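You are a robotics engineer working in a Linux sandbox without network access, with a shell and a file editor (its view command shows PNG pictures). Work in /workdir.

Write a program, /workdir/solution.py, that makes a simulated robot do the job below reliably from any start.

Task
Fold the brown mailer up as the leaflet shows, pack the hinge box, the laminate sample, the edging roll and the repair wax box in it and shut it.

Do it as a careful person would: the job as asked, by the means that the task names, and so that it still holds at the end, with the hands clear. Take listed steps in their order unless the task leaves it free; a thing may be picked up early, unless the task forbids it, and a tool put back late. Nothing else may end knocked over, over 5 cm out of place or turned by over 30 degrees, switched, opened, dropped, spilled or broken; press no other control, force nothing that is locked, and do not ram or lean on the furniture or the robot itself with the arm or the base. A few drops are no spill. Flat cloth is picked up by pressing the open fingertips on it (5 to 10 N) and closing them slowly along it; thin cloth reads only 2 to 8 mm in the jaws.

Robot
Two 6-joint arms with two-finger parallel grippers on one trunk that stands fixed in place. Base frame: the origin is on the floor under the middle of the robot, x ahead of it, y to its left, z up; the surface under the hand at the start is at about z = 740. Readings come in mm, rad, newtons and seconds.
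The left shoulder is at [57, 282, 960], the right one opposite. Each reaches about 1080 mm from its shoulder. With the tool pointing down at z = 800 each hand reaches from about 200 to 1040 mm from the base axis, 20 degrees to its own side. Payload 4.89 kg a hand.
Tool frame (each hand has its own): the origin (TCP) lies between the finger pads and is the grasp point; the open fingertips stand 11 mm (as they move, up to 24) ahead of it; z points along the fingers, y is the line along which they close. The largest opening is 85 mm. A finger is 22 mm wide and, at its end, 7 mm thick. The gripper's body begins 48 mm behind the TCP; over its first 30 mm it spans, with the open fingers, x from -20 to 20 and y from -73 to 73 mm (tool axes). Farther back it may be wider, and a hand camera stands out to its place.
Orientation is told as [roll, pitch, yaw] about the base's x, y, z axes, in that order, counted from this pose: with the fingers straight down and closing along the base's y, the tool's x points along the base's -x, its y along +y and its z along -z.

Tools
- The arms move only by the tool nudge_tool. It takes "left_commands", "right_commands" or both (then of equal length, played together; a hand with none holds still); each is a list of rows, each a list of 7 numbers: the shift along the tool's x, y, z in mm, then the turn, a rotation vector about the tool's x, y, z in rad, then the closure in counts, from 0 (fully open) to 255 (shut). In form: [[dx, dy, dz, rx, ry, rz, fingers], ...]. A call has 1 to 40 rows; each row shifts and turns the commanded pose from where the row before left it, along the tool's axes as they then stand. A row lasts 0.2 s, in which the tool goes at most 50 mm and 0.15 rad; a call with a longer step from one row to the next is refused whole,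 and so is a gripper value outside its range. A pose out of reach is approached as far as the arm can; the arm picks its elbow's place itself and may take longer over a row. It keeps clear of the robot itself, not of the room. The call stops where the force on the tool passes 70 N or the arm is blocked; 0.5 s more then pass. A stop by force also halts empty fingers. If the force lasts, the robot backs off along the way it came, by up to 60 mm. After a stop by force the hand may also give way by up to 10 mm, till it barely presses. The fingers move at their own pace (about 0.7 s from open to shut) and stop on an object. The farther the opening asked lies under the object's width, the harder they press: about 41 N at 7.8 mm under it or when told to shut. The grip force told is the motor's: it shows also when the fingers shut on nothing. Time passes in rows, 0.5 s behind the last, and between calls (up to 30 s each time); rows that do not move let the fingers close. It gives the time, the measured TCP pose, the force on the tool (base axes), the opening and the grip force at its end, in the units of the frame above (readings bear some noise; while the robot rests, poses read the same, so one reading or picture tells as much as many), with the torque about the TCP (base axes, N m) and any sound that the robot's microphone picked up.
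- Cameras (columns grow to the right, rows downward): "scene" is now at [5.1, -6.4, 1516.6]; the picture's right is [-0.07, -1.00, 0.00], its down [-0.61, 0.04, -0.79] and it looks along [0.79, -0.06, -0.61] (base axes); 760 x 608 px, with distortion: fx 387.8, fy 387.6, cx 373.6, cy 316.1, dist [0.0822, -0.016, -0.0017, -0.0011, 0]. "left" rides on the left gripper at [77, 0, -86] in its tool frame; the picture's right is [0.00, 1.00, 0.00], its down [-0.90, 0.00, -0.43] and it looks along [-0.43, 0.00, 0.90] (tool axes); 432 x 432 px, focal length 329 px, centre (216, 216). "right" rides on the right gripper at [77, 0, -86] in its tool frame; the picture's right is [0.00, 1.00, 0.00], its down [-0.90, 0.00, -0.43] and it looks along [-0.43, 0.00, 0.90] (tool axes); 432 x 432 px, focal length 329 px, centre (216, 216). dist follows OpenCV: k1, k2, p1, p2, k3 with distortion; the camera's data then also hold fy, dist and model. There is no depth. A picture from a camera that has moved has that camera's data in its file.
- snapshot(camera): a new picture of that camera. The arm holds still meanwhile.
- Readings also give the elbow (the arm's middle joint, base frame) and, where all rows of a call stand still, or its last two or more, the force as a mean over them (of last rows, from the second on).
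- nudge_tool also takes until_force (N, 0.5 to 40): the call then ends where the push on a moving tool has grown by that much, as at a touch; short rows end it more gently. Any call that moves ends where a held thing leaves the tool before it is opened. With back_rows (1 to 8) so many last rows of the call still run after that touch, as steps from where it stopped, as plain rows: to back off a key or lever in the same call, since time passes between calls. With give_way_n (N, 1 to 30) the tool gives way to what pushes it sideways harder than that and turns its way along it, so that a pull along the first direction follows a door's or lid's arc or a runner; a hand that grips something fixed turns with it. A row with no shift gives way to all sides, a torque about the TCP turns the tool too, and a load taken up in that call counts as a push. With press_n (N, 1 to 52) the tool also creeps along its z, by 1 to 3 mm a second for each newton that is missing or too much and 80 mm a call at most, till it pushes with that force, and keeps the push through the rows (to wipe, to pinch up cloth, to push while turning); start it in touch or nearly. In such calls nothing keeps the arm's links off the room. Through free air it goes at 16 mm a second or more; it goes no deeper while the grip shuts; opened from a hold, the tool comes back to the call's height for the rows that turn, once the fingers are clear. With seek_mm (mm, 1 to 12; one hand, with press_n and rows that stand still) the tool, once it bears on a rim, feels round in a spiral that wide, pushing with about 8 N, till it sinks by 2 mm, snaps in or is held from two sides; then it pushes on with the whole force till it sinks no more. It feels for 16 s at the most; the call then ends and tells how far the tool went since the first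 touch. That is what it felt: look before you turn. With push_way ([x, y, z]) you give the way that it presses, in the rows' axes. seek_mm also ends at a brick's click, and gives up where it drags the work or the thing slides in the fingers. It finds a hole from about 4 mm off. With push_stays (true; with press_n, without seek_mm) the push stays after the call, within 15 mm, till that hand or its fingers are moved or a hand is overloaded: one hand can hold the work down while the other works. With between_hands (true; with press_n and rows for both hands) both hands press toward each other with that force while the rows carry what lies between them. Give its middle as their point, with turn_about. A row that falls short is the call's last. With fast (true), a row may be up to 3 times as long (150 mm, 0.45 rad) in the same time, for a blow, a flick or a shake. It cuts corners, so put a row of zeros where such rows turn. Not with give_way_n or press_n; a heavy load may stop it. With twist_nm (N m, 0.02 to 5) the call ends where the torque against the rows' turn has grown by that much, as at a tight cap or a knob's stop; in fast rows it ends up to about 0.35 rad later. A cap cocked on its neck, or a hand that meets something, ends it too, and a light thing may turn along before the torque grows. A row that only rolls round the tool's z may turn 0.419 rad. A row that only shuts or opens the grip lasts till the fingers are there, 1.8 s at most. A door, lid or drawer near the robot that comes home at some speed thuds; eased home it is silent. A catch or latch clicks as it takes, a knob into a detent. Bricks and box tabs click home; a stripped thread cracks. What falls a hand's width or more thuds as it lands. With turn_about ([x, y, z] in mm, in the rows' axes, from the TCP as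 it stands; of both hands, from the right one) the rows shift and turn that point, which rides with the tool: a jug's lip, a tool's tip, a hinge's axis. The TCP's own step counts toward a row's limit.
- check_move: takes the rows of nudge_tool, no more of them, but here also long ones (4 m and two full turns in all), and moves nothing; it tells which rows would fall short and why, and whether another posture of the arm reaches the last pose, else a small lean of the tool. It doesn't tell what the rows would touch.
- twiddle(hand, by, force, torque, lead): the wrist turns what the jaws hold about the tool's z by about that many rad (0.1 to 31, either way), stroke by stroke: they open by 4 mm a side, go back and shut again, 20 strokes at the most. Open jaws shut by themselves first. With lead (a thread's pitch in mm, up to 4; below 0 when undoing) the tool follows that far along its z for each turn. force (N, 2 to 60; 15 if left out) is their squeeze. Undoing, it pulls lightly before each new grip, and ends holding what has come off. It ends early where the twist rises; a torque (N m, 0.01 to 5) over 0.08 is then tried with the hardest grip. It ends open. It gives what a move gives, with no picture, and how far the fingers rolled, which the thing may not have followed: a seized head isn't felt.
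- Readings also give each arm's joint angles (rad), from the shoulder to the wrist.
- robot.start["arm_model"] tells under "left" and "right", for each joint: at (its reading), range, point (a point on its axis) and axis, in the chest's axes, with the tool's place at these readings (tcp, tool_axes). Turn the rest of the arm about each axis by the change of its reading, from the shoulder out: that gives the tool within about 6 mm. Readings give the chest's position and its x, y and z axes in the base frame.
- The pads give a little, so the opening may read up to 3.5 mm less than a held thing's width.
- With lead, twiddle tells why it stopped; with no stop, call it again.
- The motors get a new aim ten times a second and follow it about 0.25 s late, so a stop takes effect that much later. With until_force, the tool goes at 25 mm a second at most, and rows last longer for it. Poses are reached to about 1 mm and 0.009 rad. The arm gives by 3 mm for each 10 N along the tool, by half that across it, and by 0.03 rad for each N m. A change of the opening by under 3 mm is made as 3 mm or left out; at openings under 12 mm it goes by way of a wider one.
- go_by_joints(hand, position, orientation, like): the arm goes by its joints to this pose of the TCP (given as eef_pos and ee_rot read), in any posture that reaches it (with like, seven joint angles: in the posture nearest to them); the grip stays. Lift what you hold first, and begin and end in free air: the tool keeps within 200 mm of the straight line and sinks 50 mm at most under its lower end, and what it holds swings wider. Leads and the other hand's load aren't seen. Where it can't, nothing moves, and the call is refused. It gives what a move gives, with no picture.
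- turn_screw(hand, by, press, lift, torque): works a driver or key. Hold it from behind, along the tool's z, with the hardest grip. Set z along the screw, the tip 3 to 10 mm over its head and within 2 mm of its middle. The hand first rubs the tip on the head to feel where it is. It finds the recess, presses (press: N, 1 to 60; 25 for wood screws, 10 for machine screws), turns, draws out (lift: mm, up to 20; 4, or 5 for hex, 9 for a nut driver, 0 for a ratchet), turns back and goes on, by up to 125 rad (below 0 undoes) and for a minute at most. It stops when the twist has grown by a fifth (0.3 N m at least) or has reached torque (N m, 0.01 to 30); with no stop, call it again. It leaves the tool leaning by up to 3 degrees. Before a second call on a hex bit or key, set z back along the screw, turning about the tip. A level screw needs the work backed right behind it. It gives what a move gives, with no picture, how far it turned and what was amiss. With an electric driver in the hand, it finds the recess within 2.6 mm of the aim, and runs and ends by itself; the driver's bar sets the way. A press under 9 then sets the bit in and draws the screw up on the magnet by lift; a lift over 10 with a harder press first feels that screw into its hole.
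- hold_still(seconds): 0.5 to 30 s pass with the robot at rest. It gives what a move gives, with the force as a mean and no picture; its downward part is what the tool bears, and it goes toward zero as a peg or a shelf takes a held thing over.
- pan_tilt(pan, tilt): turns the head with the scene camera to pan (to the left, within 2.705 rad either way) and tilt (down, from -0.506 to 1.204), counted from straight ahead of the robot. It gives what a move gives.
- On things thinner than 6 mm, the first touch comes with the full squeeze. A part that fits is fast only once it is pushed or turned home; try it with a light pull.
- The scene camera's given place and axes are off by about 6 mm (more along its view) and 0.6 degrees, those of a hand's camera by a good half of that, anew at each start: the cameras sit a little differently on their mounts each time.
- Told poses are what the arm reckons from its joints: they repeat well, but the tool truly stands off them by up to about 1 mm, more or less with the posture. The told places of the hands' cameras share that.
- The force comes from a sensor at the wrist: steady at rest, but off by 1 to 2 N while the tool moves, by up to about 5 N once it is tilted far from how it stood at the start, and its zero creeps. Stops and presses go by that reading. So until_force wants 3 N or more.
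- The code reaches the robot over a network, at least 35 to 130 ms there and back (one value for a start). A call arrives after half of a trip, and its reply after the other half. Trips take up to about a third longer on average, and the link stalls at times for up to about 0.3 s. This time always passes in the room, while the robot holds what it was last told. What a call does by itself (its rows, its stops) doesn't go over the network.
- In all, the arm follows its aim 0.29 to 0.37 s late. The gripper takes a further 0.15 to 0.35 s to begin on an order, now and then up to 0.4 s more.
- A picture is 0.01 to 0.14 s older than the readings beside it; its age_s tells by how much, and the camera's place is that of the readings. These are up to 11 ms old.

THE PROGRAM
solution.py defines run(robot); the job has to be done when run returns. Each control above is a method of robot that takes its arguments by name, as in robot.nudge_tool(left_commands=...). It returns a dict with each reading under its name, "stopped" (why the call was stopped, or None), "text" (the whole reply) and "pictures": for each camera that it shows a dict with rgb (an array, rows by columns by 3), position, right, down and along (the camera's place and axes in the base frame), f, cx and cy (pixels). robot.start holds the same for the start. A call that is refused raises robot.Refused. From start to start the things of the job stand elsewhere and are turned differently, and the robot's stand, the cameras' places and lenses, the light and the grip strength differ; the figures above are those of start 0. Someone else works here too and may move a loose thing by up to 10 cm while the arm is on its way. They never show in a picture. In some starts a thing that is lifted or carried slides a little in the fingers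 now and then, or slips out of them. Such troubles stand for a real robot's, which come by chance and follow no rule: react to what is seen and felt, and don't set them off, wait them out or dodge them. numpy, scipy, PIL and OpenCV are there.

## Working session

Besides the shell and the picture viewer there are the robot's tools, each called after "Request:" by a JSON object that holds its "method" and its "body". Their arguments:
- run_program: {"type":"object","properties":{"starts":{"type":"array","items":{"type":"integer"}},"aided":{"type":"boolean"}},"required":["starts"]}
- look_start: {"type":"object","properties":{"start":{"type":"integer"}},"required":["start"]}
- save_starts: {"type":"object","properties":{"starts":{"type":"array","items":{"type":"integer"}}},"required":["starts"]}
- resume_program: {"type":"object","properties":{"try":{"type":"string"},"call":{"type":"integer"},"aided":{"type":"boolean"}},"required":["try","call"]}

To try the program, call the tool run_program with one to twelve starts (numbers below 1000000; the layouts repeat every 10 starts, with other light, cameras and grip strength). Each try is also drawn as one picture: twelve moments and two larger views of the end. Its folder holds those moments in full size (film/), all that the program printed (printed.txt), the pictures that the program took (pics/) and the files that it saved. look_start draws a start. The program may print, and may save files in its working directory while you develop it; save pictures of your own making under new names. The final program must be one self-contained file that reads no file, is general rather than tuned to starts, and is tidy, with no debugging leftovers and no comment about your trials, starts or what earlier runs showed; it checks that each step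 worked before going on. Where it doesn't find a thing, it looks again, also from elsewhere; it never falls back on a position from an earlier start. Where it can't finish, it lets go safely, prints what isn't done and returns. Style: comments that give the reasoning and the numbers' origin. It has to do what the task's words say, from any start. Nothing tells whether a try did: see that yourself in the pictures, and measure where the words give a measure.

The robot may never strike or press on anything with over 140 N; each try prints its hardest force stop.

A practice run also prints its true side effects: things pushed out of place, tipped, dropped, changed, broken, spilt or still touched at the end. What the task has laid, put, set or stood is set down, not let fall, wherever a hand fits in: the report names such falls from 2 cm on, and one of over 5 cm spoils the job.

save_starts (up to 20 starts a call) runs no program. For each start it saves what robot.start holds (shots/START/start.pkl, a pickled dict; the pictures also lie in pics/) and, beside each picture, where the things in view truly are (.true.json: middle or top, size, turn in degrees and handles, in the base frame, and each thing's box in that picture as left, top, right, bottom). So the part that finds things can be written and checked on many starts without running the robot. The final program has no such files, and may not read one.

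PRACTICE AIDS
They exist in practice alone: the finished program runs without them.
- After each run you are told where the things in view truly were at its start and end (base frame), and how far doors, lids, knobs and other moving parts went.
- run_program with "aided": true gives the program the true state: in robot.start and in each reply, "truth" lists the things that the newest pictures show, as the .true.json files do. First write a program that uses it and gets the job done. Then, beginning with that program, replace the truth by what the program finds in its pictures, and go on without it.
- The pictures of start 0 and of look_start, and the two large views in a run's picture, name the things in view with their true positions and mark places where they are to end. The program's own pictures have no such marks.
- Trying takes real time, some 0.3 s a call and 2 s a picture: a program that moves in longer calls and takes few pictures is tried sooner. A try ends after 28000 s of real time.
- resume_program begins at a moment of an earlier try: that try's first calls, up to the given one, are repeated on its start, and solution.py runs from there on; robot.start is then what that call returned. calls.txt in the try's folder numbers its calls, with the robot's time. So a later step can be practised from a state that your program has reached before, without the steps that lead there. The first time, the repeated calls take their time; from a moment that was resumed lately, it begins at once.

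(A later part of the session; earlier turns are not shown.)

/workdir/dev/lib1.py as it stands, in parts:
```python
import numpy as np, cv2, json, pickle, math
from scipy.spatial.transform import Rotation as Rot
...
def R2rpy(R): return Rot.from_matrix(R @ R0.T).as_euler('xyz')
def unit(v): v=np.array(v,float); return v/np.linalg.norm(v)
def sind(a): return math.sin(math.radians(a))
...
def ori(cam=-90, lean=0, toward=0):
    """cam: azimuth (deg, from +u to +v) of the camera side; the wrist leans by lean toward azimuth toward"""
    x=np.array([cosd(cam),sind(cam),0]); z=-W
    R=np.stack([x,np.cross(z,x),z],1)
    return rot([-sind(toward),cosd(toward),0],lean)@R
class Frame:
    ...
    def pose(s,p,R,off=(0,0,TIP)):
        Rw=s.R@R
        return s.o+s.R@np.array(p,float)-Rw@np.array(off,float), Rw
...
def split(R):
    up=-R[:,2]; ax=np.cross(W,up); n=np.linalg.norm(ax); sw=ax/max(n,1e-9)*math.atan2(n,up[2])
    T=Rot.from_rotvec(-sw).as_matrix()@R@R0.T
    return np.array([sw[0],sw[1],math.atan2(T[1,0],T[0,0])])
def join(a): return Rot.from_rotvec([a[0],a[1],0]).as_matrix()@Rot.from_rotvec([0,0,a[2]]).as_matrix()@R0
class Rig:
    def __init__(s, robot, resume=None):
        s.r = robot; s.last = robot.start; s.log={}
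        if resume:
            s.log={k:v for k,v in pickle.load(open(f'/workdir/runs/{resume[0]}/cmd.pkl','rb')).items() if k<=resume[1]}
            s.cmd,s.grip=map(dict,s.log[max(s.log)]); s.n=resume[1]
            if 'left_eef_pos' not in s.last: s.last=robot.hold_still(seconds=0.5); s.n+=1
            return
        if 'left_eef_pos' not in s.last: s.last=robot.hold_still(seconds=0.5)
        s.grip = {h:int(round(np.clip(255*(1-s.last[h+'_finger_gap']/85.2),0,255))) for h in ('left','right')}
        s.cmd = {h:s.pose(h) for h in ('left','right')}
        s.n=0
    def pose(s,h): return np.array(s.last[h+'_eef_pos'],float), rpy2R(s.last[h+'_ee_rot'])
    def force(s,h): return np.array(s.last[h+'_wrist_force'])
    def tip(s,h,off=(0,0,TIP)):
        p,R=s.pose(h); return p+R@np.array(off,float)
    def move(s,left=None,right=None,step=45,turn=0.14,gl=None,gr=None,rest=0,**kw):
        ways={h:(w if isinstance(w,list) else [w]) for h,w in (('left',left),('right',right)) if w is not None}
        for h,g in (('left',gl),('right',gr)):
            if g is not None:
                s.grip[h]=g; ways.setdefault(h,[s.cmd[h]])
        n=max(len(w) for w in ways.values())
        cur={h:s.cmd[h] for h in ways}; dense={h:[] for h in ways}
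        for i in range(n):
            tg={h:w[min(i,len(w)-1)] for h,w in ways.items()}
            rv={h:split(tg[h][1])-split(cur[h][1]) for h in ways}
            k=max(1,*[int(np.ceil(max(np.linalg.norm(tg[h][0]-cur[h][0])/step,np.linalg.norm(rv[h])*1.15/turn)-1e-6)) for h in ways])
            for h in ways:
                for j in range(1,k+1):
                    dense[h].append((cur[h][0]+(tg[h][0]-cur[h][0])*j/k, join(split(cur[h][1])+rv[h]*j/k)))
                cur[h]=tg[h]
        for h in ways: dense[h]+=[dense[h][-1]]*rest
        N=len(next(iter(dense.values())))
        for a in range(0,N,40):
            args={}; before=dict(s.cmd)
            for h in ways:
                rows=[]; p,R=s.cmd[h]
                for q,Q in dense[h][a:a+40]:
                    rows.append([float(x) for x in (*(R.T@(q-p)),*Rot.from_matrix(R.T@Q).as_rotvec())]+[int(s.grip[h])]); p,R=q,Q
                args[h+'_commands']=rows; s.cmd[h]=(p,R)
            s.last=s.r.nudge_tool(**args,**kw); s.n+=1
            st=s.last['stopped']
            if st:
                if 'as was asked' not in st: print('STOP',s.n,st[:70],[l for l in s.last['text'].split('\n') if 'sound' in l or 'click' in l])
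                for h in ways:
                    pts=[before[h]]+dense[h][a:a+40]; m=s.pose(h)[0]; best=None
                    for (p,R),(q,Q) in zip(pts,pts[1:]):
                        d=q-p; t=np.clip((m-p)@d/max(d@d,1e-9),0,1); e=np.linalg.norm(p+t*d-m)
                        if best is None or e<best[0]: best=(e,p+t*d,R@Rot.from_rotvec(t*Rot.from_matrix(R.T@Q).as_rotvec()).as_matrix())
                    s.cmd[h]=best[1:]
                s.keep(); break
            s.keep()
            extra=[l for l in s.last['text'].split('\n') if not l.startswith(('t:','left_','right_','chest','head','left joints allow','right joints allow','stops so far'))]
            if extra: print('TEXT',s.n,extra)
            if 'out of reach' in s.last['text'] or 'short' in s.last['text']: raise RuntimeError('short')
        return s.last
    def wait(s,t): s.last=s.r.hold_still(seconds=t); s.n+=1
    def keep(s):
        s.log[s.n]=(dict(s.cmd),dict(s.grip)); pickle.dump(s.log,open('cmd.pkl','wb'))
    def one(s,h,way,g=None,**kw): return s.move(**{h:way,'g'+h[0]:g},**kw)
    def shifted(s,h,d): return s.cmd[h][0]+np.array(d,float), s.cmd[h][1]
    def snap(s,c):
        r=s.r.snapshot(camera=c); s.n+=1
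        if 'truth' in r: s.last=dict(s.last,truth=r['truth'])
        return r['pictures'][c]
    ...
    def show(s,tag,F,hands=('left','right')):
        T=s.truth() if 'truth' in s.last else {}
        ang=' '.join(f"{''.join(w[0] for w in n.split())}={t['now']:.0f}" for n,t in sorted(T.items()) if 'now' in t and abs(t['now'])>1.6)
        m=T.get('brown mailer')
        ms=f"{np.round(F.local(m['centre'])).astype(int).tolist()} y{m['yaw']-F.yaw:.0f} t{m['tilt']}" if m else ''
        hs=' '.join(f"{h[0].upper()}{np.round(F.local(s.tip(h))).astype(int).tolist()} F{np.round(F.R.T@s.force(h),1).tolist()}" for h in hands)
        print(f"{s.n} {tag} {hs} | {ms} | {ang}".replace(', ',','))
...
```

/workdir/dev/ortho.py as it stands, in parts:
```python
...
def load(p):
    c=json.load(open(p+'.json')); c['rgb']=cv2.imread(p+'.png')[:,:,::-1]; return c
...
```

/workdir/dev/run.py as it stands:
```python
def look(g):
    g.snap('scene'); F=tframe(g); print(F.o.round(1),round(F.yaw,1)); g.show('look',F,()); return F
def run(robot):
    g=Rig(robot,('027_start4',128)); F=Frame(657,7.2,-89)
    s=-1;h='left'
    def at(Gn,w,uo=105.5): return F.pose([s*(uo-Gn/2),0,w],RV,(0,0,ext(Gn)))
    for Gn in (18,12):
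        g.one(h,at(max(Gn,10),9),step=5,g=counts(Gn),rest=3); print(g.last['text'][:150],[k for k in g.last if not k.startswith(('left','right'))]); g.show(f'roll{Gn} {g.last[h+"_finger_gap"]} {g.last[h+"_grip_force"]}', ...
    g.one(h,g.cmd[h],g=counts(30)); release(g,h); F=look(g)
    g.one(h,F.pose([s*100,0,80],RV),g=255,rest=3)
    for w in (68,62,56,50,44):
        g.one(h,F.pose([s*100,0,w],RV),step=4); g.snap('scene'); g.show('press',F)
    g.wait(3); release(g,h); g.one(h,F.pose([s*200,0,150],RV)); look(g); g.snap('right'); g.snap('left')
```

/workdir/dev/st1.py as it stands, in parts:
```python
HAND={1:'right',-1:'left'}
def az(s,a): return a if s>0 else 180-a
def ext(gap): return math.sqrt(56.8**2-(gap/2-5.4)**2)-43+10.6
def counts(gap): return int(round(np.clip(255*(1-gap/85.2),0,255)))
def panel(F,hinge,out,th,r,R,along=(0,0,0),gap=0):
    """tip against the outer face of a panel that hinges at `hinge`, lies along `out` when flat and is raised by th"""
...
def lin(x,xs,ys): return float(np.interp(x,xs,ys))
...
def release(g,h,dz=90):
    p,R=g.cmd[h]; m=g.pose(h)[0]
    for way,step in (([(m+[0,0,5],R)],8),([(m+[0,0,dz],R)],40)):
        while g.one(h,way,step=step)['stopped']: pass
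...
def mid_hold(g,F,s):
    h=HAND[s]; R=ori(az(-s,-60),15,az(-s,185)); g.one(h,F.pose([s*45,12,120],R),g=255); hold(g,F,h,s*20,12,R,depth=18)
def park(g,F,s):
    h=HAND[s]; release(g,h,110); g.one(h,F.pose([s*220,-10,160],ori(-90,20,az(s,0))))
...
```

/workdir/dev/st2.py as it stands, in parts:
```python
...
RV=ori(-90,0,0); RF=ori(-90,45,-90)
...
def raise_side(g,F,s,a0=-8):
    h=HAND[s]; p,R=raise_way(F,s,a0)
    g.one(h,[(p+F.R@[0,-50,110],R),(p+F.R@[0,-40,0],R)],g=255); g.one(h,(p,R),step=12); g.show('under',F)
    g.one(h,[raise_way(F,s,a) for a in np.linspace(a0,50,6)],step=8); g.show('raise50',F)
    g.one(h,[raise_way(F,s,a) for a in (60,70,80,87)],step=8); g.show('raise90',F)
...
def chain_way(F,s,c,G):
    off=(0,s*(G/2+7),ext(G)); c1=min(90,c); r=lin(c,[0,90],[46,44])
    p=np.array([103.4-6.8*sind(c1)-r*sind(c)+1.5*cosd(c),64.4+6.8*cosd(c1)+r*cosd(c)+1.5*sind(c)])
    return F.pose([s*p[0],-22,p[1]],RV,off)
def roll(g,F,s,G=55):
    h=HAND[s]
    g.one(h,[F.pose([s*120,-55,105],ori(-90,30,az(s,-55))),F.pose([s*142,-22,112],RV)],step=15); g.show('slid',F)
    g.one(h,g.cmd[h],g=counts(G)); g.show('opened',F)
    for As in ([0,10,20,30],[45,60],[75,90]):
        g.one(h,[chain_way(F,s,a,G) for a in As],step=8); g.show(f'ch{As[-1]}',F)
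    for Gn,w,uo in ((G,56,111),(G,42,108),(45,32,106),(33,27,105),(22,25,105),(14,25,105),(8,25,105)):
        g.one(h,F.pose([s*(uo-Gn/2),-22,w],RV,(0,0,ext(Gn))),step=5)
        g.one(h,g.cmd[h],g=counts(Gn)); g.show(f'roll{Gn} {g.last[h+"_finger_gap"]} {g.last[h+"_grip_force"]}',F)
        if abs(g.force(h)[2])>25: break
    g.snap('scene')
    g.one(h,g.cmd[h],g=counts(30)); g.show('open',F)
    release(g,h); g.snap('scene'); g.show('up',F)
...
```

```bash
cd /workdir; python3 - <<'EOF'
s=open('dev/lib1.py').read()
a=s.index("    def move(s,"); b=s.index("    def wait(s")
s=s[:a]+'''    def move(s,left=None,right=None,step=45,turn=0.14,gl=None,gr=None,rest=0,**kw):
        ways={h:(w if isinstance(w,list) else [w]) for h,w in (('left',left),('right',right)) if w is not None}
        for h,g in (('left',gl),('right',gr)):
            if g is not None: s.grip[h]=g; ways.setdefault(h,[s.cmd[h]])
        n=max(len(w) for w in ways.values())
        cur={h:(*s.cmd[h],s.grip[h]) for h in ways}; dense={h:[] for h in ways}
        for i in range(n):
            tg={h:w[min(i,len(w)-1)] for h,w in ways.items()}
            tg={h:(t[0],t[1],counts(t[2]) if len(t)>2 else cur[h][2]) for h,t in tg.items()}
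            rv={h:split(tg[h][1])-split(cur[h][1]) for h in ways}
            k=max(1,*[int(np.ceil(max(np.linalg.norm(tg[h][0]-cur[h][0])/step,np.linalg.norm(rv[h])*1.15/turn)-1e-6)) for h in ways])
            for h in ways:
                for j in range(1,k+1):
                    dense[h].append((cur[h][0]+(tg[h][0]-cur[h][0])*j/k, join(split(cur[h][1])+rv[h]*j/k), round(cur[h][2]+(tg[h][2]-cur[h][2])*j/k)))
                cur[h]=tg[h]
        for h in ways: dense[h]+=[dense[h][-1]]*rest
        N=len(next(iter(dense.values()))); a=0
        while a<N:
            want=dict(s.cmd); st=s.play({h:dense[h][a:a+40] for h in ways},**kw)
            if not st: a+=40; continue
            k=a+int(re.search(r'row (\\d+)',st).group(1))-1
            for h in ways: s.grip[h]=dense[h][k][2]
            back={h:want[h] for h in want if h not in ways and np.linalg.norm(want[h][0]-s.cmd[h][0])>2}
            if back: s.play({h:[(s.cmd[h][0]+(p-s.cmd[h][0])*j/3,R,s.grip[h]) for j in (1,2,3)] for h,(p,R) in back.items()})
            if 'left the tool' not in st: s.last['stopped']=st; break
            for h in ways:
                (p,R),(q,Q,c)=s.cmd[h],dense[h][k]; m=int(max(np.linalg.norm(q-p)/step,np.linalg.norm(split(Q)-split(R))*1.15/turn))
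                dense[h][k:k]=[(p+(q-p)*j/(m+1),join(split(R)+(split(Q)-split(R))*j/(m+1)),c) for j in range(1,m+1)]
            N=max(len(d) for d in dense.values())
            for d in dense.values(): d+=[d[-1]]*(N-len(d))
            a=k
        return s.last
    def play(s,dense,**kw):
        args={}
        for h,way in dense.items():
            rows=[]; p,R=s.cmd[h]
            for q,Q,c in way:
                rows.append([float(x) for x in (*(R.T@(q-p)),*Rot.from_matrix(R.T@Q).as_rotvec())]+[int(c)]); p,R=q,Q
            args[h+'_commands']=rows; s.cmd[h]=(p,R); s.grip[h]=c
        s.last=s.r.nudge_tool(**args,**kw); s.n+=1; st=s.last['stopped']
        extra=[l[:130] for l in s.last['text'].split('\\n') if not l.startswith(('t:','left_','right_','chest','head','left joints allow','right joints allow','stops so far'))]
        if extra and 'as was asked' not in (st or ''): print('TEXT',s.n,extra)
        if st: s.cmd={h:s.pose(h) for h in s.cmd}
        s.keep()
        if 'out of reach' in s.last['text'] or 'short' in s.last['text']: raise RuntimeError('short')
        return st
'''+s[b:]
s=s.replace("import numpy as np, cv2, json, pickle, math","import numpy as np, cv2, json, pickle, math, re").replace("def unit(v)","def counts(gap): return int(round(np.clip(255*(1-gap/85.2),0,255)))\ndef unit(v)")
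open('dev/lib1.py','w').write(s)
s=open('dev/st2.py').read()
a=s.index("def roll("); 
s=s[:a]+'''def pinch(F,s,G,w,uo,v=0): return (*F.pose([s*(uo-max(G,10)/2),v,w],RV,(0,0,ext(G))),G)
def roll(g,F,s,G=55):
    h=HAND[s]
    g.one(h,[F.pose([s*120,-55,105],ori(-90,30,az(s,-55))),F.pose([s*142,-22,112],RV)],step=15)
    g.one(h,g.cmd[h],g=counts(G)); g.show('opened',F)
    g.one(h,[chain_way(F,s,a,G) for a in (0,10,20,30,45,60,75,90)],step=8); g.show('ch90',F)
    g.one(h,[pinch(F,s,*a,-22) for a in ((G,56,111),(G,42,108),(45,32,106))],step=5); g.show('roll45',F)
    g.one(h,[pinch(F,s,*a) for a in ((36,20,106,-12),(30,9,106,-10))],step=5,rest=1); g.show('roll30',F)
    for Gn in (22,14,6):
        g.one(h,pinch(F,s,Gn,9,105.5,-10),step=5,rest=2); g.show(f'roll{Gn} {g.last[h+"_finger_gap"]} {g.last[h+"_grip_force"]}',F)
    g.one(h,g.cmd[h],g=counts(24)); release(g,h,100); g.snap('scene'); g.show('up',F)
def square_walls(g,F,s):
    h=HAND[s]; R=ori(-90,25,az(s,-60))
    g.one(h,[F.pose([s*70,-100,100],R),F.pose([s*60,-95,48],R)]); g.one(h,[F.pose([s*60,-73,48],R)],step=6,rest=2); g.show('front',F)
    R2=ori(-90,40,az(s,0))
    g.one(h,[F.pose([s*60,-95,48],R),F.pose([s*100,-95,110],R),F.pose([s*215,20,150],R2),F.pose([s*200,140,145],R2),F.pose([s*125,140,140],R2)])
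    g.one(h,F.pose([s*125,78,148],R2),step=10); g.show('back',F)
    g.one(h,[F.pose([s*125,135,140],R2),F.pose([s*200,135,145],R2)],step=15); g.one(h,F.pose([s*200,-40,140],R2)); g.show('squared',F)
'''
open('dev/st2.py','w').write(s)
s=open('dev/run.py').read(); a=s.index('def run')
open('dev/run.py','w').write(s[:a]+'''def run(robot):
    g=Rig(robot,('025_start4',93)); F=Frame(656.8,4,-89.2)
    square_walls(g,F,-1); raise_side(g,F,-1); roll(g,F,-1)
''')
EOF
./mk
```

```text
(no output)
```

Request:
{"method": "resume_program", "body": {"try": "025_start4", "call": 93, "aided": true}}

```text
start 4: the program ran to its end; ended at 249 s after 22 calls; force stops 0; side effects: spares mailer is still touched; picture: runs/029_start4/film.png
truly, at the start (base frame, mm): brown mailer middle [745.0, 28.0, 741.0], turned -101.0 degrees; hinge box middle [750.0, 361.0, 749.0], turned -165.0 degrees; brown mailer inside top [749.0, 28.0, 743.0], turned -101.0 degrees; laminate sample middle [797.0, -330.0, 749.0], turned -84.0 degrees; edging roll middle [701.0, -380.0, 749.0], turned 41.0 degrees; repair wax box middle [930.0, 274.0, 748.0], turned 171.0 degrees; brown mailer left front ear middle [678.0, 173.0, 741.0], turned to -0.0 degrees (shut 90.0, open 0.0); brown mailer left wall top middle [778.0, 195.0, 741.0], turned to 0.0 degrees (shut 90.0, open 0.0); brown mailer left outer wall middle [771.0, 161.0, 741.0], turned to 0.0 degrees (shut 90.0, open 0.0); brown mailer left inner wall middle [784.0, 229.0, 741.0], turned to 0.0 degrees (shut 90.0, open 0.0); brown mailer front wall middle [652.0, 47.0, 741.0], turned to 0.0 degrees (shut 90.0, open 0.0); brown mailer right inner wall middle [706.0, -172.0, 741.0], turned to 0.0 degrees (shut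 90.0, open 0.0); brown mailer right wall top middle [713.0, -138.0, 741.0], turned to 0.0 degrees (shut 90.0, open 0.0); brown mailer left back ear middle [862.0, 137.0, 741.0], turned to 0.0 degrees (shut 90.0, open 0.0); brown mailer right outer wall middle [719.0, -104.0, 741.0], turned to 0.0 degrees (shut 90.0, open 0.0); brown mailer right back ear middle [813.0, -116.0, 741.0], turned to 0.0 degrees (shut 90.0, open 0.0)
truly, at the end (base frame, mm): brown mailer middle [657.0, 5.0, 741.0], turned -89.0 degrees; hinge box middle [750.0, 361.0, 749.0], turned -165.0 degrees; brown mailer inside top [661.0, 5.0, 743.0], turned -89.0 degrees; laminate sample middle [797.0, -330.0, 749.0], turned -84.0 degrees; brown mailer back wall middle [720.0, 6.0, 773.0], turned to 91.2 degrees (shut 90.0, open 0.0); brown mailer left inner wall middle [655.0, 120.0, 812.0], turned to 58.9 degrees (shut 90.0, open 0.0); brown mailer right back ear middle [693.0, -96.0, 771.0], turned to 86.9 degrees (shut 90.0, open 0.0); brown mailer front wall middle [594.0, 4.0, 773.0], turned to 91.2 degrees (shut 90.0, open 0.0); brown mailer right front ear middle [624.0, -97.0, 771.0], turned to 87.5 degrees (shut 90.0, open 0.0); brown mailer right outer wall middle [659.0, -130.0, 742.0], turned to 0.0 degrees (shut 90.0, open 0.0); brown mailer left outer wall middle [655.0, 128.0, 766.0], turned to 51.0 degrees (shut 90.0, open 0.0); brown mailer lid middle [740.0, 6.0, 864.0], turned to -19.7 degrees (shut 90.0, open 0.0); brown mailer right wall top middle [659.0, -165.0, 742.0], turned to 0.0 degrees (shut 90.0, open 0.0); brown mailer tuck flap middle [768.0, 6.0, 949.0], turned to -0.0 degrees (shut 90.0, open 0.0); brown mailer right inner wall middle [660.0, -199.0, 742.0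], turned to -0.0 degrees (shut 90.0, open 0.0)
truly, parts that move: brown mailer left front ear turns from 90 (shut) to 0 (open) degrees: -0 at the start, -78.9 to 159.6 on the way, 88.1 at the end; brown mailer left wall top turns from 90 (shut) to 0 (open) degrees: 0 at the start, 0 to 76.3 on the way, 41.3 at the end; brown mailer left outer wall turns from 90 (shut) to 0 (open) degrees: 0 at the start, 0 to 90.3 on the way, 51 at the end; brown mailer left inner wall turns from 90 (shut) to 0 (open) degrees: 0 at the start, 0 to 110.9 on the way, 58.9 at the end; brown mailer front wall turns from 90 (shut) to 0 (open) degrees: 0 at the start, 0 to 161.5 on the way, 91.2 at the end; brown mailer right inner wall turns from 90 (shut) to 0 (open) degrees: 0 at the start, 0 to 0 on the way, -0 at the end; brown mailer right wall top turns from 90 (shut) to 0 (open) degrees: 0 at the start, 0 to 0 on the way, 0 at the end; brown mailer left back ear turns from 90 (shut) to 0 (open) degrees: 0 at the start, 0 to 89.8 on the way, 88.1 at the end
95 front L[-60,-74,48] F[-0.1,-4.6,-0.9] R[21,13,3] F[1.5,-1.6,30.5] | [0,0,1] y0 t0 | bw=82 fw=92 lbe=87 lfe=88 l=-24 rbe=87 rfe=88
97 back L[-125,78,148] F[0.0,2.1,-1.1] R[21,13,3] F[2.4,-2.3,31.1] | [0,0,1] y0 t0 | bw=92 fw=92 lbe=87 lfe=88 llw=6 l=-7 rbe=87 rfe=88
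99 squared L[-201,-40,140] F[0.0,1.0,-1.5] R[21,13,3] F[2.9,-2.0,30.8] | [0,0,1] y0 t0 | bw=92 fw=92 lbe=87 lfe=88 l=-20 rbe=87 rfe=88
101 under L[-153,-60,-26] F[-0.0,-0.7,-1.4] R[21,13,3] F[2.1,-2.9,31.3] | [0,0,1] y0 t0 | bw=92 fw=92 lbe=87 lfe=88 l=-20 rbe=87 rfe=88
102 raise50 L[-150,-60,24] F[-1.1,-2.3,-4.0] R[21,13,3] F[2.0,-2.0,30.8] | [0,0,1] y0 t0 | bw=91 fw=92 lbe=88 lfe=88 low=48 l=-20 rbe=87 rfe=88
103 raise90 L[-115,-61,48] F[-1.7,-0.6,-3.0] R[21,13,3] F[2.2,-2.4,30.6] | [0,0,1] y0 t0 | bw=91 fw=92 lbe=90 lfe=90 low=87 l=-20 rbe=87 rfe=88
105 opened L[-142,-22,112] F[-0.7,0.2,-0.5] R[21,13,3] F[2.1,-2.0,30.8] | [0,0,1] y0 t0 | bw=91 fw=92 lbe=90 lfe=90 liw=4 low=88 lwt=4 l=-20 rbe=87 rfe=88
106 ch90 L[-87,-22,63] F[-0.6,1.4,3.0] R[21,13,3] F[1.7,-1.9,30.8] | [0,0,1] y0 t0 | bw=91 fw=92 lbe=90 lfe=90 liw=25 low=90 lwt=66 l=-20 rbe=87 rfe=88
107 roll45 L[-84,-22,30] F[-0.2,-1.1,1.0] R[21,13,3] F[2.0,-2.0,30.8] | [0,0,1] y0 t0 | bw=91 fw=91 lbe=90 lfe=90 liw=62 low=89 lwt=73 l=-20 rbe=87 rfe=88
108 roll30 L[-91,-9,9] F[-0.8,-0.4,2.7] R[21,13,3] F[1.4,-1.7,30.7] | [0,0,1] y0 t0 | bw=91 fw=91 lbe=90 lfe=90 liw=84 low=89 lwt=76 l=-20 rbe=87 rfe=88
109 roll22 22.4 1.0 L[-94,-10,9] F[1.6,0.9,-0.5] R[21,13,3] F[1.6,-1.9,31.2] | [0,0,1] y0 t0 | bw=91 fw=91 lbe=90 lfe=90 liw=93 low=89 lwt=74 l=-20 rbe=87 rfe=88
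110 roll14 13.6 3.5 L[-98,-10,9] F[0.5,-1.7,-0.2] R[21,13,3] F[1.6,-2.0,30.7] | [0,0,1] y0 t0 | bw=91 fw=91 lbe=90 lfe=90 liw=106 low=90 lwt=70 l=-20 rbe=87 rfe=88
111 roll6 9.1 23.4 L[-100,-10,9] F[-0.1,-2.1,-0.2] R[21,13,3] F[1.6,-1.5,30.9] | [0,0,1] y0 t0 | bw=91 fw=91 lbe=90 lfe=90 liw=111 low=90 lwt=69 l=-20 rbe=87 rfe=88
115 up L[-100,-10,110] F[-0.4,0.3,-0.6] R[21,13,3] F[1.5,-1.4,30.0] | [-1,0,1] y0 t0 | bw=91 fw=91 lfe=88 liw=59 low=51 l=-20 rbe=87 rfe=88
```

```bash
cd /workdir; ls runs/028_start4/pics runs/029_start4/pics | tr '\n' ' '; python3 - <<'EOF'
import cv2,glob,numpy as np
fs=sorted(glob.glob('runs/028_start4/pics/*_right.png'))[-1:]+sorted(glob.glob('runs/028_start4/pics/*_left.png'))[-1:]
cv2.imwrite('/tmp/c.png',np.hstack([cv2.resize(cv2.imread(f),None,fx=1.7,fy=1.7,interpolation=cv2.INTER_CUBIC) for f in fs]))
EOF
```

```text
runs/028_start4/pics: 167_scene.json 167_scene.png 173_scene.json 173_scene.png 176_scene.json 176_scene.png 178_scene.json 178_scene.png 180_scene.json 180_scene.png 182_scene.json 182_scene.png 184_scene.json 184_scene.png 189_scene.json 189_scene.png 190_right.json 190_right.png 191_left.json 191_left.png  runs/029_start4/pics: 125_scene.json 125_scene.png 150_scene.json 150_scene.png 
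```

View /tmp/c.png

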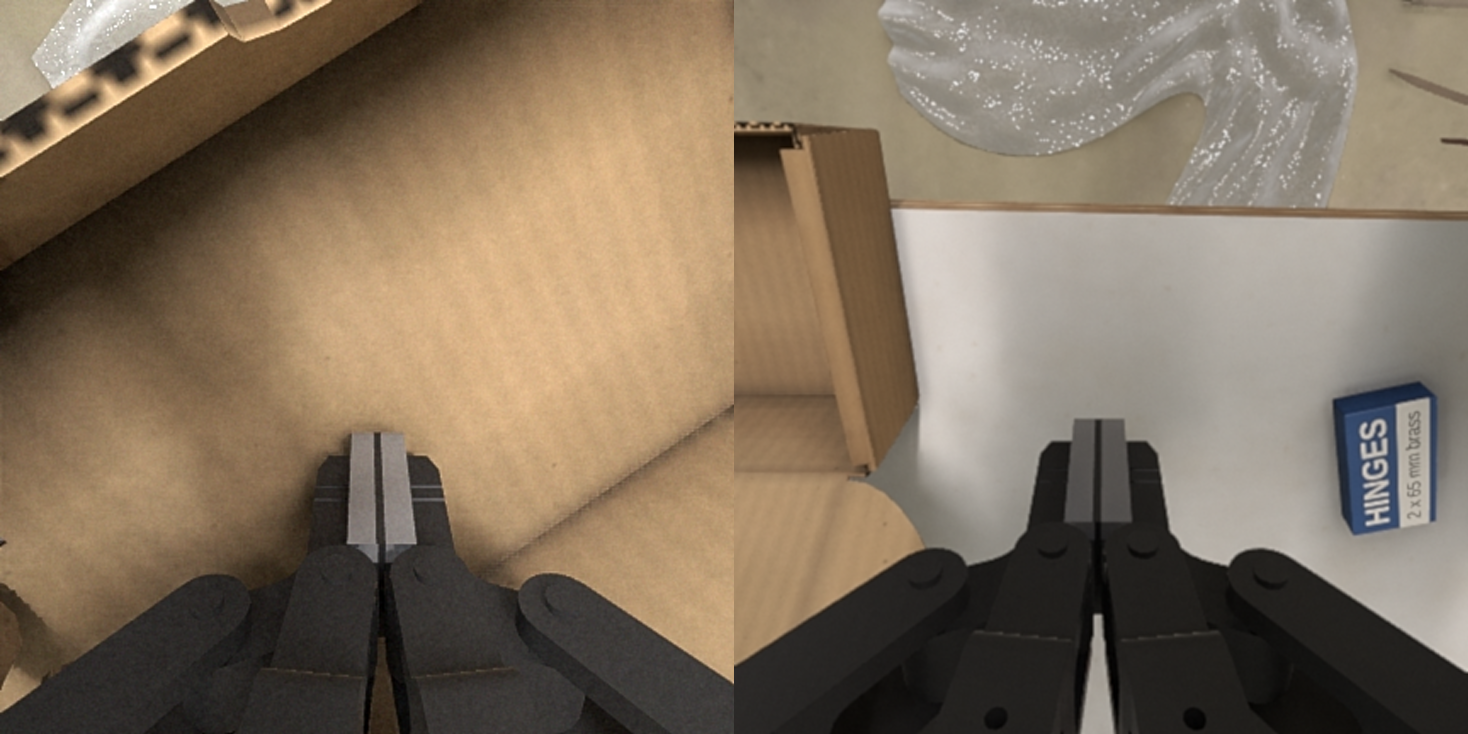

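```bash
cd /workdir; python3 - <<'EOF'
s=open('dev/st2.py').read()
s=s.replace("r=lin(c,[0,90],[46,44])","r=lin(c,[20,90],[46,20])")
a=s.index("def roll("); b=s.index("def square_walls")
s=s[:a]+'''def roll(g,F,s,G=40,skip=0):
    h=HAND[s]
    if not skip:
        g.one(h,[F.pose([s*120,-55,105],ori(-90,30,az(s,-55))),F.pose([s*142,-22,112],RV)],step=15)
    g.one(h,g.cmd[h],g=counts(G)); g.show('opened',F)
    g.one(h,[chain_way(F,s,a,G) for a in (0,10,20,30,45,60,75,90)],step=8); g.show('ch90',F)
    g.one(h,pinch(F,s,G,56,G+84,-18),step=4,rest=10); g.show('dwell',F)
    g.one(h,[pinch(F,s,G,40,G+80,-14)],step=5,rest=1); g.show('roll40',F)
    g.one(h,[pinch(F,s,G,9,G+74,-10)],step=5,rest=1); g.show('roll9',F)
    g.one(h,[pinch(F,s,32,9,106,-10)],step=5,rest=1); g.show('roll30',F)
    for Gn in (22,14,6):
        g.one(h,pinch(F,s,Gn,9,105.5,-10),step=5,rest=2); g.show(f'roll{Gn} {g.last[h+"_finger_gap"]} {g.last[h+"_grip_force"]}',F)
    g.one(h,g.cmd[h],g=counts(24)); g.show('open',F); release(g,h,80); g.show('up',F)
    g.one(h,F.pose([s*100,0,80],RV),g=255,rest=3); g.one(h,F.pose([s*100,0,56],RV),step=4,rest=10); g.show('press',F)
    g.one(h,F.pose([s*100,0,100],RV),step=10); g.snap('scene'); g.show('up',F)
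'''+s[b:]
open('dev/st2.py','w').write(s)
s=open('dev/run.py').read(); a=s.index('def run')
open('dev/run.py','w').write(s[:a]+'''def run(robot):
    g=Rig(robot,('029_start4',104)); F=Frame(656.8,4,-89.2)
    roll(g,F,-1,skip=1)
''')
EOF
./mk
```

```text
(no output)
```

Request:
{"method": "resume_program", "body": {"try": "029_start4", "call": 104, "aided": true}}

```text
start 4: the program ran to its end; ended at 266 s after 18 calls; force stops 0; side effects: spares mailer is still touched; spares mailer left inner is still touched; picture: runs/030_start4/film.png
truly, at the start (base frame, mm): brown mailer middle [745.0, 28.0, 741.0], turned -101.0 degrees; hinge box middle [750.0, 361.0, 749.0], turned -165.0 degrees; brown mailer inside top [749.0, 28.0, 743.0], turned -101.0 degrees; laminate sample middle [797.0, -330.0, 749.0], turned -84.0 degrees; edging roll middle [701.0, -380.0, 749.0], turned 41.0 degrees; repair wax box middle [930.0, 274.0, 748.0], turned 171.0 degrees; brown mailer left front ear middle [678.0, 173.0, 741.0], turned to -0.0 degrees (shut 90.0, open 0.0); brown mailer left wall top middle [778.0, 195.0, 741.0], turned to 0.0 degrees (shut 90.0, open 0.0); brown mailer left outer wall middle [771.0, 161.0, 741.0], turned to 0.0 degrees (shut 90.0, open 0.0); brown mailer left inner wall middle [784.0, 229.0, 741.0], turned to 0.0 degrees (shut 90.0, open 0.0); brown mailer front wall middle [652.0, 47.0, 741.0], turned to 0.0 degrees (shut 90.0, open 0.0); brown mailer right inner wall middle [706.0, -172.0, 741.0], turned to 0.0 degrees (shut 90.0, open 0.0); brown mailer right wall top middle [713.0, -138.0, 741.0], turned to 0.0 degrees (shut 90.0, open 0.0); brown mailer left back ear middle [862.0, 137.0, 741.0], turned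 to 0.0 degrees (shut 90.0, open 0.0); brown mailer right outer wall middle [719.0, -104.0, 741.0], turned to 0.0 degrees (shut 90.0, open 0.0); brown mailer right back ear middle [813.0, -116.0, 741.0], turned to 0.0 degrees (shut 90.0, open 0.0)
truly, at the end (base frame, mm): brown mailer middle [654.0, 3.0, 741.0], turned -88.0 degrees; hinge box middle [750.0, 361.0, 749.0], turned -165.0 degrees; brown mailer inside top [658.0, 3.0, 743.0], turned -88.0 degrees; laminate sample middle [797.0, -330.0, 749.0], turned -84.0 degrees; brown mailer left inner wall middle [651.0, 118.0, 820.0], turned to 20.7 degrees (shut 90.0, open 0.0); brown mailer back wall middle [718.0, 5.0, 773.0], turned to 90.6 degrees (shut 90.0, open 0.0); brown mailer left wall top middle [650.0, 142.0, 796.0], turned to 61.4 degrees (shut 90.0, open 0.0); brown mailer right back ear middle [692.0, -97.0, 771.0], turned to 86.9 degrees (shut 90.0, open 0.0); brown mailer front wall middle [591.0, 1.0, 773.0], turned to 91.1 degrees (shut 90.0, open 0.0); brown mailer left back ear middle [686.0, 105.0, 771.0], turned to 87.8 degrees (shut 90.0, open 0.0); brown mailer left outer wall middle [651.0, 125.0, 767.0], turned to 54.5 degrees (shut 90.0, open 0.0); brown mailer left front ear middle [617.0, 103.0, 771.0], turned to 88.2 degrees (shut 90.0, open 0.0); brown mailer right front ear middle [622.0, -99.0, 771.0], turned to 87.4 degrees (shut 90.0, open 0.0); brown mailer right outer wall middle [658.0, -132.0, 741.0], turned to 0.0 degrees (shut 90.0, open 0.0); brown mailer lid middle [739.0, 6.0, 863.0], turned to -20.4 degrees (shut 90.0, open 0.0); brown mailer right wall top middle [659.0, -167.0, 742.0], turned to 0.0 degrees (shut 90.0, open 0.0)
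truly, parts that move: brown mailer left front ear turns from 90 (shut) to 0 (open) degrees: -0 at the start, -0 to 89.5 on the way, 88.2 at the end; brown mailer left wall top turns from 90 (shut) to 0 (open) degrees: 0 at the start, 0 to 99.1 on the way, 61.4 at the end; brown mailer left outer wall turns from 90 (shut) to 0 (open) degrees: 0 at the start, 0 to 88.9 on the way, 54.5 at the end; brown mailer left inner wall turns from 90 (shut) to 0 (open) degrees: 0 at the start, 0 to 41.5 on the way, 20.7 at the end; brown mailer front wall turns from 90 (shut) to 0 (open) degrees: 0 at the start, 0 to 92.1 on the way, 91.1 at the end; brown mailer right inner wall turns from 90 (shut) to 0 (open) degrees: 0 at the start, 0 to 0 on the way, -0 at the end; brown mailer right wall top turns from 90 (shut) to 0 (open) degrees: 0 at the start, 0 to 0 on the way, 0 at the end; brown mailer left back ear turns from 90 (shut) to 0 (open) degrees: 0 at the start, 0 to 89.5 on the way, 87.8 at the end
105 opened L[-142,-22,112] F[-0.8,0.3,-0.5] R[21,13,3] F[2.0,-2.0,30.7] | [0,0,1] y0 t0 | bw=91 fw=92 lbe=89 lfe=89 liw=4 low=84 lwt=4 l=-20 rbe=87 rfe=88
106 ch90 L[-102,-23,66] F[0.7,-1.3,3.6] R[21,13,3] F[1.8,-1.8,30.7] | [0,0,1] y0 t0 | bw=91 fw=92 lbe=89 lfe=90 liw=11 low=85 lwt=83 l=-20 rbe=87 rfe=88
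107 dwell L[-100,-22,63] F[4.9,-12.7,21.2] R[21,13,3] F[1.0,-0.0,29.5] | [0,0,1] y0 t0 | bw=91 fw=92 lbe=89 lfe=89 liw=14 low=85 lwt=82 l=-20 rbe=87 rfe=88
108 roll40 L[-100,-14,40] F[-1.9,1.7,5.9] R[21,13,3] F[1.8,-1.7,30.5] | [0,0,1] y0 t0 | bw=91 fw=92 lbe=89 lfe=89 liw=10 low=81 lwt=85 l=-20 rbe=87 rfe=88
109 roll9 L[-94,-12,19] F[-4.2,-10.8,21.9] R[21,13,3] F[1.3,0.1,29.3] | [0,0,1] y0 t0 | bw=91 fw=91 lbe=90 lfe=90 liw=38 low=87 lwt=87 l=-20 rbe=87 rfe=88
110 roll30 L[-92,-11,16] F[-8.2,-8.5,18.1] R[21,13,3] F[1.9,-0.4,29.8] | [0,0,1] y0 t0 | bw=91 fw=91 lbe=90 lfe=90 liw=37 low=89 lwt=98 l=-20 rbe=87 rfe=88
111 roll22 45.1 11.3 L[-92,-11,15] F[3.0,-7.9,14.4] R[21,13,3] F[1.2,-0.4,30.0] | [0,0,1] y0 t0 | bw=91 fw=91 lbe=90 lfe=90 liw=38 low=89 lwt=99 l=-20 rbe=87 rfe=88
112 roll14 45.1 10.8 L[-93,-11,15] F[14.1,-4.0,12.2] R[20,13,3] F[0.5,-0.6,30.1] | [-1,0,1] y0 t0 | bw=91 fw=91 lbe=90 lfe=90 liw=40 low=89 lwt=98 l=-20 rbe=87 rfe=88
113 roll6 44.8 10.9 L[-94,-11,15] F[16.2,-3.2,11.7] R[20,13,4] F[-0.4,-0.7,30.4] | [-1,0,1] y-1 t0 | bw=91 fw=91 lbe=90 lfe=90 liw=42 low=89 lwt=98 l=-20 rbe=87 rfe=88
114 open L[-93,-10,15] F[-0.4,-1.9,2.1] R[20,13,4] F[-0.5,-0.8,31.0] | [-1,0,1] y-1 t0 | bw=91 fw=91 lbe=90 lfe=90 liw=39 low=89 lwt=98 l=-20 rbe=87 rfe=88
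TEXT 116 ['stopped in row 2 (left hand): the held thing left the tool; the commanded pose is now the measured one']
118 up L[-93,-12,81] F[-0.7,0.8,-0.5] R[20,12,4] F[0.4,-6.3,34.1] | [1,-3,1] y1 t0 | bw=91 fw=91 lbe=88 lfe=88 liw=22 low=58 lwt=67 l=-20 rbe=87 rfe=87
120 press L[-101,-1,61] F[-5.0,-11.3,43.0] R[20,12,4] F[-0.1,-3.5,32.4] | [1,-3,1] y1 t0 | bw=91 fw=91 lbe=88 lfe=88 liw=15 low=49 lwt=99 l=-20 rbe=87 rfe=87
122 up L[-100,-1,86] F[-0.3,1.0,-0.6] R[20,12,4] F[0.8,-5.9,34.2] | [1,-3,1] y1 t0 | bw=91 fw=91 lbe=88 lfe=88 liw=21 low=54 lwt=61 l=-20 rbe=87 rfe=87
```

```bash
cd /workdir; python3 - <<'EOF'
s=open('dev/run.py').read(); a=s.index('def run')
open('dev/run.py','w').write(s[:a]+'''def run(robot):
    g=Rig(robot,('029_start4',110)); F=Frame(656.8,4.5,-89.2); s=-1; h='left'
    g.one(h,pinch(F,s,14,24,105.5,-10),step=5,rest=1); g.show('raised',F)
    g.one(h,pinch(F,s,6,24,105.5,-10),step=5,rest=2); g.show(f'pinch {g.last[h+"_finger_gap"]} {g.last[h+"_grip_force"]}',F)
    for w in (18,12,6,0,-5):
        g.one(h,pinch(F,s,6,w,105.5,-10),step=3); g.show(f'down{w} {g.last[h+"_finger_gap"]} {g.last[h+"_grip_force"]}',F)
        if g.force(h)[2]>40 or g.tip(h)[2]<740+15: break
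    g.wait(2); g.one(h,(g.pose(h)[0]+[0,0,1],g.cmd[h][1]),step=6)
    g.one(h,g.cmd[h],g=counts(24)); g.show('open',F); release(g,h,80); g.snap('scene'); g.show('up',F)
''')
EOF
./mk
```

```text
(no output)
```

Request:
{"method": "resume_program", "body": {"try": "029_start4", "call": 110, "aided": true}}

```text
start 4: the program ran to its end; ended at 262 s after 15 calls; force stops 0; side effects: spares mailer is still touched; picture: runs/031_start4/film.png
truly, at the start (base frame, mm): brown mailer middle [745.0, 28.0, 741.0], turned -101.0 degrees; hinge box middle [750.0, 361.0, 749.0], turned -165.0 degrees; brown mailer inside top [749.0, 28.0, 743.0], turned -101.0 degrees; laminate sample middle [797.0, -330.0, 749.0], turned -84.0 degrees; edging roll middle [701.0, -380.0, 749.0], turned 41.0 degrees; repair wax box middle [930.0, 274.0, 748.0], turned 171.0 degrees; brown mailer left front ear middle [678.0, 173.0, 741.0], turned to -0.0 degrees (shut 90.0, open 0.0); brown mailer left wall top middle [778.0, 195.0, 741.0], turned to 0.0 degrees (shut 90.0, open 0.0); brown mailer left outer wall middle [771.0, 161.0, 741.0], turned to 0.0 degrees (shut 90.0, open 0.0); brown mailer left inner wall middle [784.0, 229.0, 741.0], turned to 0.0 degrees (shut 90.0, open 0.0); brown mailer front wall middle [652.0, 47.0, 741.0], turned to 0.0 degrees (shut 90.0, open 0.0); brown mailer right inner wall middle [706.0, -172.0, 741.0], turned to 0.0 degrees (shut 90.0, open 0.0); brown mailer right wall top middle [713.0, -138.0, 741.0], turned to 0.0 degrees (shut 90.0, open 0.0); brown mailer left back ear middle [862.0, 137.0, 741.0], turned to 0.0 degrees (shut 90.0, open 0.0); brown mailer right outer wall middle [719.0, -104.0, 741.0],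 turned to 0.0 degrees (shut 90.0, open 0.0); brown mailer right back ear middle [813.0, -116.0, 741.0], turned to 0.0 degrees (shut 90.0, open 0.0)
truly, at the end (base frame, mm): brown mailer middle [657.0, 5.0, 741.0], turned -89.0 degrees; hinge box middle [750.0, 361.0, 749.0], turned -165.0 degrees; brown mailer inside top [661.0, 5.0, 743.0], turned -89.0 degrees; laminate sample middle [797.0, -330.0, 749.0], turned -84.0 degrees; repair wax box middle [930.0, 274.0, 748.0], turned 171.0 degrees; brown mailer left wall top middle [656.0, 105.0, 805.0], turned to 79.1 degrees (shut 90.0, open 0.0); brown mailer back wall middle [721.0, 5.0, 773.0], turned to 91.2 degrees (shut 90.0, open 0.0); brown mailer right back ear middle [694.0, -96.0, 771.0], turned to 86.9 degrees (shut 90.0, open 0.0); brown mailer left inner wall middle [656.0, 101.0, 775.0], turned to 100.2 degrees (shut 90.0, open 0.0); brown mailer left outer wall middle [656.0, 108.0, 773.0], turned to 89.7 degrees (shut 90.0, open 0.0); brown mailer front wall middle [594.0, 4.0, 773.0], turned to 91.2 degrees (shut 90.0, open 0.0); brown mailer left front ear middle [621.0, 104.0, 771.0], turned to 89.6 degrees (shut 90.0, open 0.0); brown mailer right front ear middle [624.0, -97.0, 771.0], turned to 87.5 degrees (shut 90.0, open 0.0); brown mailer left lid wing middle [738.0, 121.0, 865.0], turned to 1.4 degrees (shut 90.0, open 0.0); brown mailer right outer wall middle [659.0, -130.0, 742.0], turned to 0.1 degrees (shut 90.0, open 0.0); brown mailer lid middle [740.0, 6.0, 864.0], turned to -19.7 degrees (shut 90.0, open 0.0)
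truly, parts that move: brown mailer left front ear turns from 90 (shut) to 0 (open) degrees: -0 at the start, -0 to 89.8 on the way, 89.6 at the end; brown mailer left wall top turns from 90 (shut) to 0 (open) degrees: 0 at the start, 0 to 79.1 on the way, 79.1 at the end; brown mailer left outer wall turns from 90 (shut) to 0 (open) degrees: 0 at the start, 0 to 90.3 on the way, 89.7 at the end; brown mailer left inner wall turns from 90 (shut) to 0 (open) degrees: 0 at the start, 0 to 111.3 on the way, 100.2 at the end; brown mailer front wall turns from 90 (shut) to 0 (open) degrees: 0 at the start, 0 to 92.1 on the way, 91.2 at the end; brown mailer right inner wall turns from 90 (shut) to 0 (open) degrees: 0 at the start, 0 to 0 on the way, 0 at the end; brown mailer right wall top turns from 90 (shut) to 0 (open) degrees: 0 at the start, 0 to 0 on the way, 0 at the end; brown mailer left back ear turns from 90 (shut) to 0 (open) degrees: 0 at the start, 0 to 89.8 on the way, 89.6 at the end
TEXT 111 ['stopped in row 4 (left hand): the held thing left the tool; the commanded pose is now the measured one']
113 raised L[-98,-11,24] F[-0.4,0.4,-3.3] R[21,13,3] F[2.2,-1.0,33.6] | [1,0,1] y0 t0 | bw=91 fw=91 lbe=90 lfe=90 liw=107 low=90 l=-20 rbe=87 rfe=88
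114 pinch 9.1 18.4 L[-100,-11,24] F[1.2,1.4,-0.3] R[21,13,3] F[2.3,-1.0,33.9] | [1,0,1] y0 t0 | bw=91 fw=91 lbe=90 lfe=90 liw=111 low=90 l=-20 rbe=87 rfe=88
115 down18 9.1 19.1 L[-100,-11,24] F[1.5,-0.9,11.4] R[21,13,3] F[2.3,-0.1,33.3] | [1,0,1] y0 t0 | bw=91 fw=91 lbe=90 lfe=90 liw=111 low=90 l=-20 rbe=87 rfe=88
116 down12 9.1 18.8 L[-100,-11,24] F[-0.2,-4.8,24.3] R[21,13,3] F[1.6,0.8,32.5] | [1,0,1] y0 t0 | bw=91 fw=91 lbe=90 lfe=90 liw=110 low=90 l=-20 rbe=87 rfe=88
117 down6 9.1 20.4 L[-100,-10,20] F[-0.7,-5.3,29.0] R[21,13,3] F[1.8,0.7,32.5] | [1,0,1] y0 t0 | bw=91 fw=91 lbe=90 lfe=90 liw=101 low=90 l=-20 rbe=87 rfe=88
TEXT 118 ['heard: click, click']
118 down0 9.1 20.5 L[-100,-9,15] F[-0.5,-3.2,30.7] R[21,13,3] F[1.3,0.8,32.7] | [1,0,1] y0 t0 | bw=91 fw=91 lbe=90 lfe=90 liw=100 low=90 l=-20 rbe=87 rfe=88
119 down-5 9.1 20.6 L[-100,-8,10] F[-2.8,-2.5,30.2] R[21,13,3] F[1.9,0.8,32.8] | [1,0,1] y0 t0 | bw=91 fw=91 lbe=90 lfe=90 liw=100 low=90 l=-20 rbe=87 rfe=88
122 open L[-100,-9,9] F[-0.3,0.4,-0.2] R[21,13,3] F[1.9,-1.2,33.8] | [1,0,1] y0 t0 | bw=91 fw=91 lbe=90 lfe=90 liw=100 low=90 l=-20 rbe=87 rfe=88
125 up L[-100,-10,89] F[-0.3,0.6,-0.7] R[21,13,3] F[2.8,-1.0,33.7] | [0,0,1] y0 t0 | bw=91 fw=91 lfe=90 liw=100 low=90 lwt=79 l=-20 rbe=87 rfe=88
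```

```bash
cd /workdir; python3 - <<'EOF'
s=open('dev/st2.py').read()
s=s.replace("r=lin(c,[20,90],[46,20])","r=lin(c,[0,90],[46,44])")
a=s.index("def roll("); b=s.index("def square_walls")
s=s[:a]+'''def roll(g,F,s,G=55):
    h=HAND[s]
    g.one(h,[F.pose([s*120,-55,105],ori(-90,30,az(s,-55))),F.pose([s*142,-22,112],RV)],step=15)
    g.one(h,g.cmd[h],g=counts(G)); g.show('opened',F)
    g.one(h,[chain_way(F,s,a,G) for a in (0,10,20,30,45,60,75,90)],step=8); g.show('ch90',F)
    g.one(h,[pinch(F,s,*a) for a in ((G,56,111,-22),(G,42,108,-22),(45,32,106,-18),(36,22,106,-12),(28,17,106,-8),(20,17,105.5,-8),(13,17,105.5,-8))],step=5,rest=1); g.show('roll13',F)
    g.heard=[]
    for top in (17,26):
        g.one(h,pinch(F,s,6,top,105.5,-8),step=5,rest=2); g.show(f'pinch {g.last[h+"_finger_gap"]} {g.last[h+"_grip_force"]}',F)
        for w in range(top-14,top-40,-5):
            g.one(h,pinch(F,s,6,w,105.5,-8),step=4); g.show(f'down{w}',F)
            if g.heard.count('click')>=2 or g.force(h)[2]>48 or g.tip(h)[2]<740+7: break
        g.one(h,(g.pose(h)[0]+[0,0,1],g.cmd[h][1]),step=8)
        if g.heard.count('click')>=2: return True
        g.one(h,g.cmd[h],g=counts(14)); g.one(h,pinch(F,s,14,26,105.5,-8),step=5)
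    return False
def let_go(g,F,s):
    h=HAND[s]; g.one(h,g.cmd[h],g=counts(24)); release(g,h,100)
'''+s[b:]
open('dev/st2.py','w').write(s)
s=open('dev/lib1.py').read()
s=s.replace("s.log={}\n","s.log={}; s.heard=[]\n").replace("        if st: s.cmd={h:s.pose(h) for h in s.cmd}\n","        s.heard+=re.findall('click',s.last['text'])\n        if st: s.cmd={h:s.pose(h) for h in s.cmd}\n")
open('dev/lib1.py','w').write(s)
s=open('dev/run.py').read(); a=s.index('def run')
open('dev/run.py','w').write(s[:a]+'''def run(robot):
    g=Rig(robot,('031_start4',125)); F=look(g)
    g.one('left',F.pose([-220,-10,160],ori(-90,20,180))); park(g,F,1); mid_hold(g,F,-1); F=look(g)
    raise_side(g,F,1); print(roll(g,F,1)); park(g,F,-1)
    g.one('right',g.shifted('right',[70,0,0]),step=15); let_go(g,F,1); F=look(g); g.one('right',F.pose([220,-10,160],ori(-90,20,0))); look(g)
''')
EOF
./mk; python3 - <<'EOF'
import json
for n in range(10):
    T=json.load(open(f'/workdir/shots/{n}/pics/000_scene.true.json'))
    T=T if isinstance(T,list) else T['things']
    if n==0: print([t for t in T if 'inside' in t['name'] or 'roll' in t['name']])
    print(n,[(t['name'][:6],[int(x) for x in t['centre'][:2]],int(t.get('yaw',0))) for t in T if 'centre' in t and 'now' not in t])
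EOF
```

```text
[{'name': 'brown mailer inside', 'top': [736.0, -32.0, 743.0], 'size': [162.0, 101.0], 'yaw': -113.0}, {'name': 'edging roll', 'centre': [678.0, -456.0, 749.0], 'size': [54.0, 54.0, 19.0], 'yaw': -45.0, 'tilt': 0, 'foot_top_z': [740.0, 759.0], 'box': [516, 381, 540, 401]}]
0 [('brown ', [732, -31], -113), ('hinge ', [770, 417], -20), ('lamina', [858, -321], 146), ('edging', [678, -456], -45), ('repair', [623, 159], -150)]
1 [('brown ', [753, -91], -112), ('hinge ', [892, 211], 38), ('lamina', [969, -405], -93), ('edging', [825, -462], -170), ('repair', [750, 348], 64)]
2 [('brown ', [762, -21], -123), ('hinge ', [907, 308], -68), ('lamina', [806, -443], -57), ('edging', [721, -332], -97), ('repair', [638, 191], 31)]
3 [('brown ', [749, -76], -103), ('hinge ', [742, 239], -61), ('lamina', [735, -385], -33), ('edging', [958, -440], 101), ('repair', [966, 193], 21)]
4 [('brown ', [745, 28], -101), ('hinge ', [750, 361], -165), ('lamina', [797, -330], -84), ('edging', [701, -380], 41), ('repair', [930, 274], 171)]
5 [('brown ', [734, -28], -91), ('hinge ', [767, 327], 34), ('lamina', [781, -321], -92), ('edging', [647, -285], 45), ('repair', [648, 302], -20)]
6 [('brown ', [717, 27], -103), ('hinge ', [700, 378], 67), ('lamina', [778, -335], 136), ('edging', [846, -241], 57), ('repair', [884, 230], 13)]
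7 [('brown ', [734, 18], -83), ('hinge ', [859, 376], -54), ('lamina', [687, -276], 160), ('edging', [808, -338], 38), ('repair', [718, 317], -7)]
8 [('brown ', [877, -80], 132), ('hinge ', [694, 195], 69), ('lamina', [847, -392], -133), ('edging', [740, -442], 10), ('repair', [801, 174], 15)]
9 [('brown ', [774, -227], 7), ('hinge ', [718, 123], -128), ('lamina', [825, -482], 9), ('edging', [711, -457], -171), ('repair', [764, 251], 131)]
```

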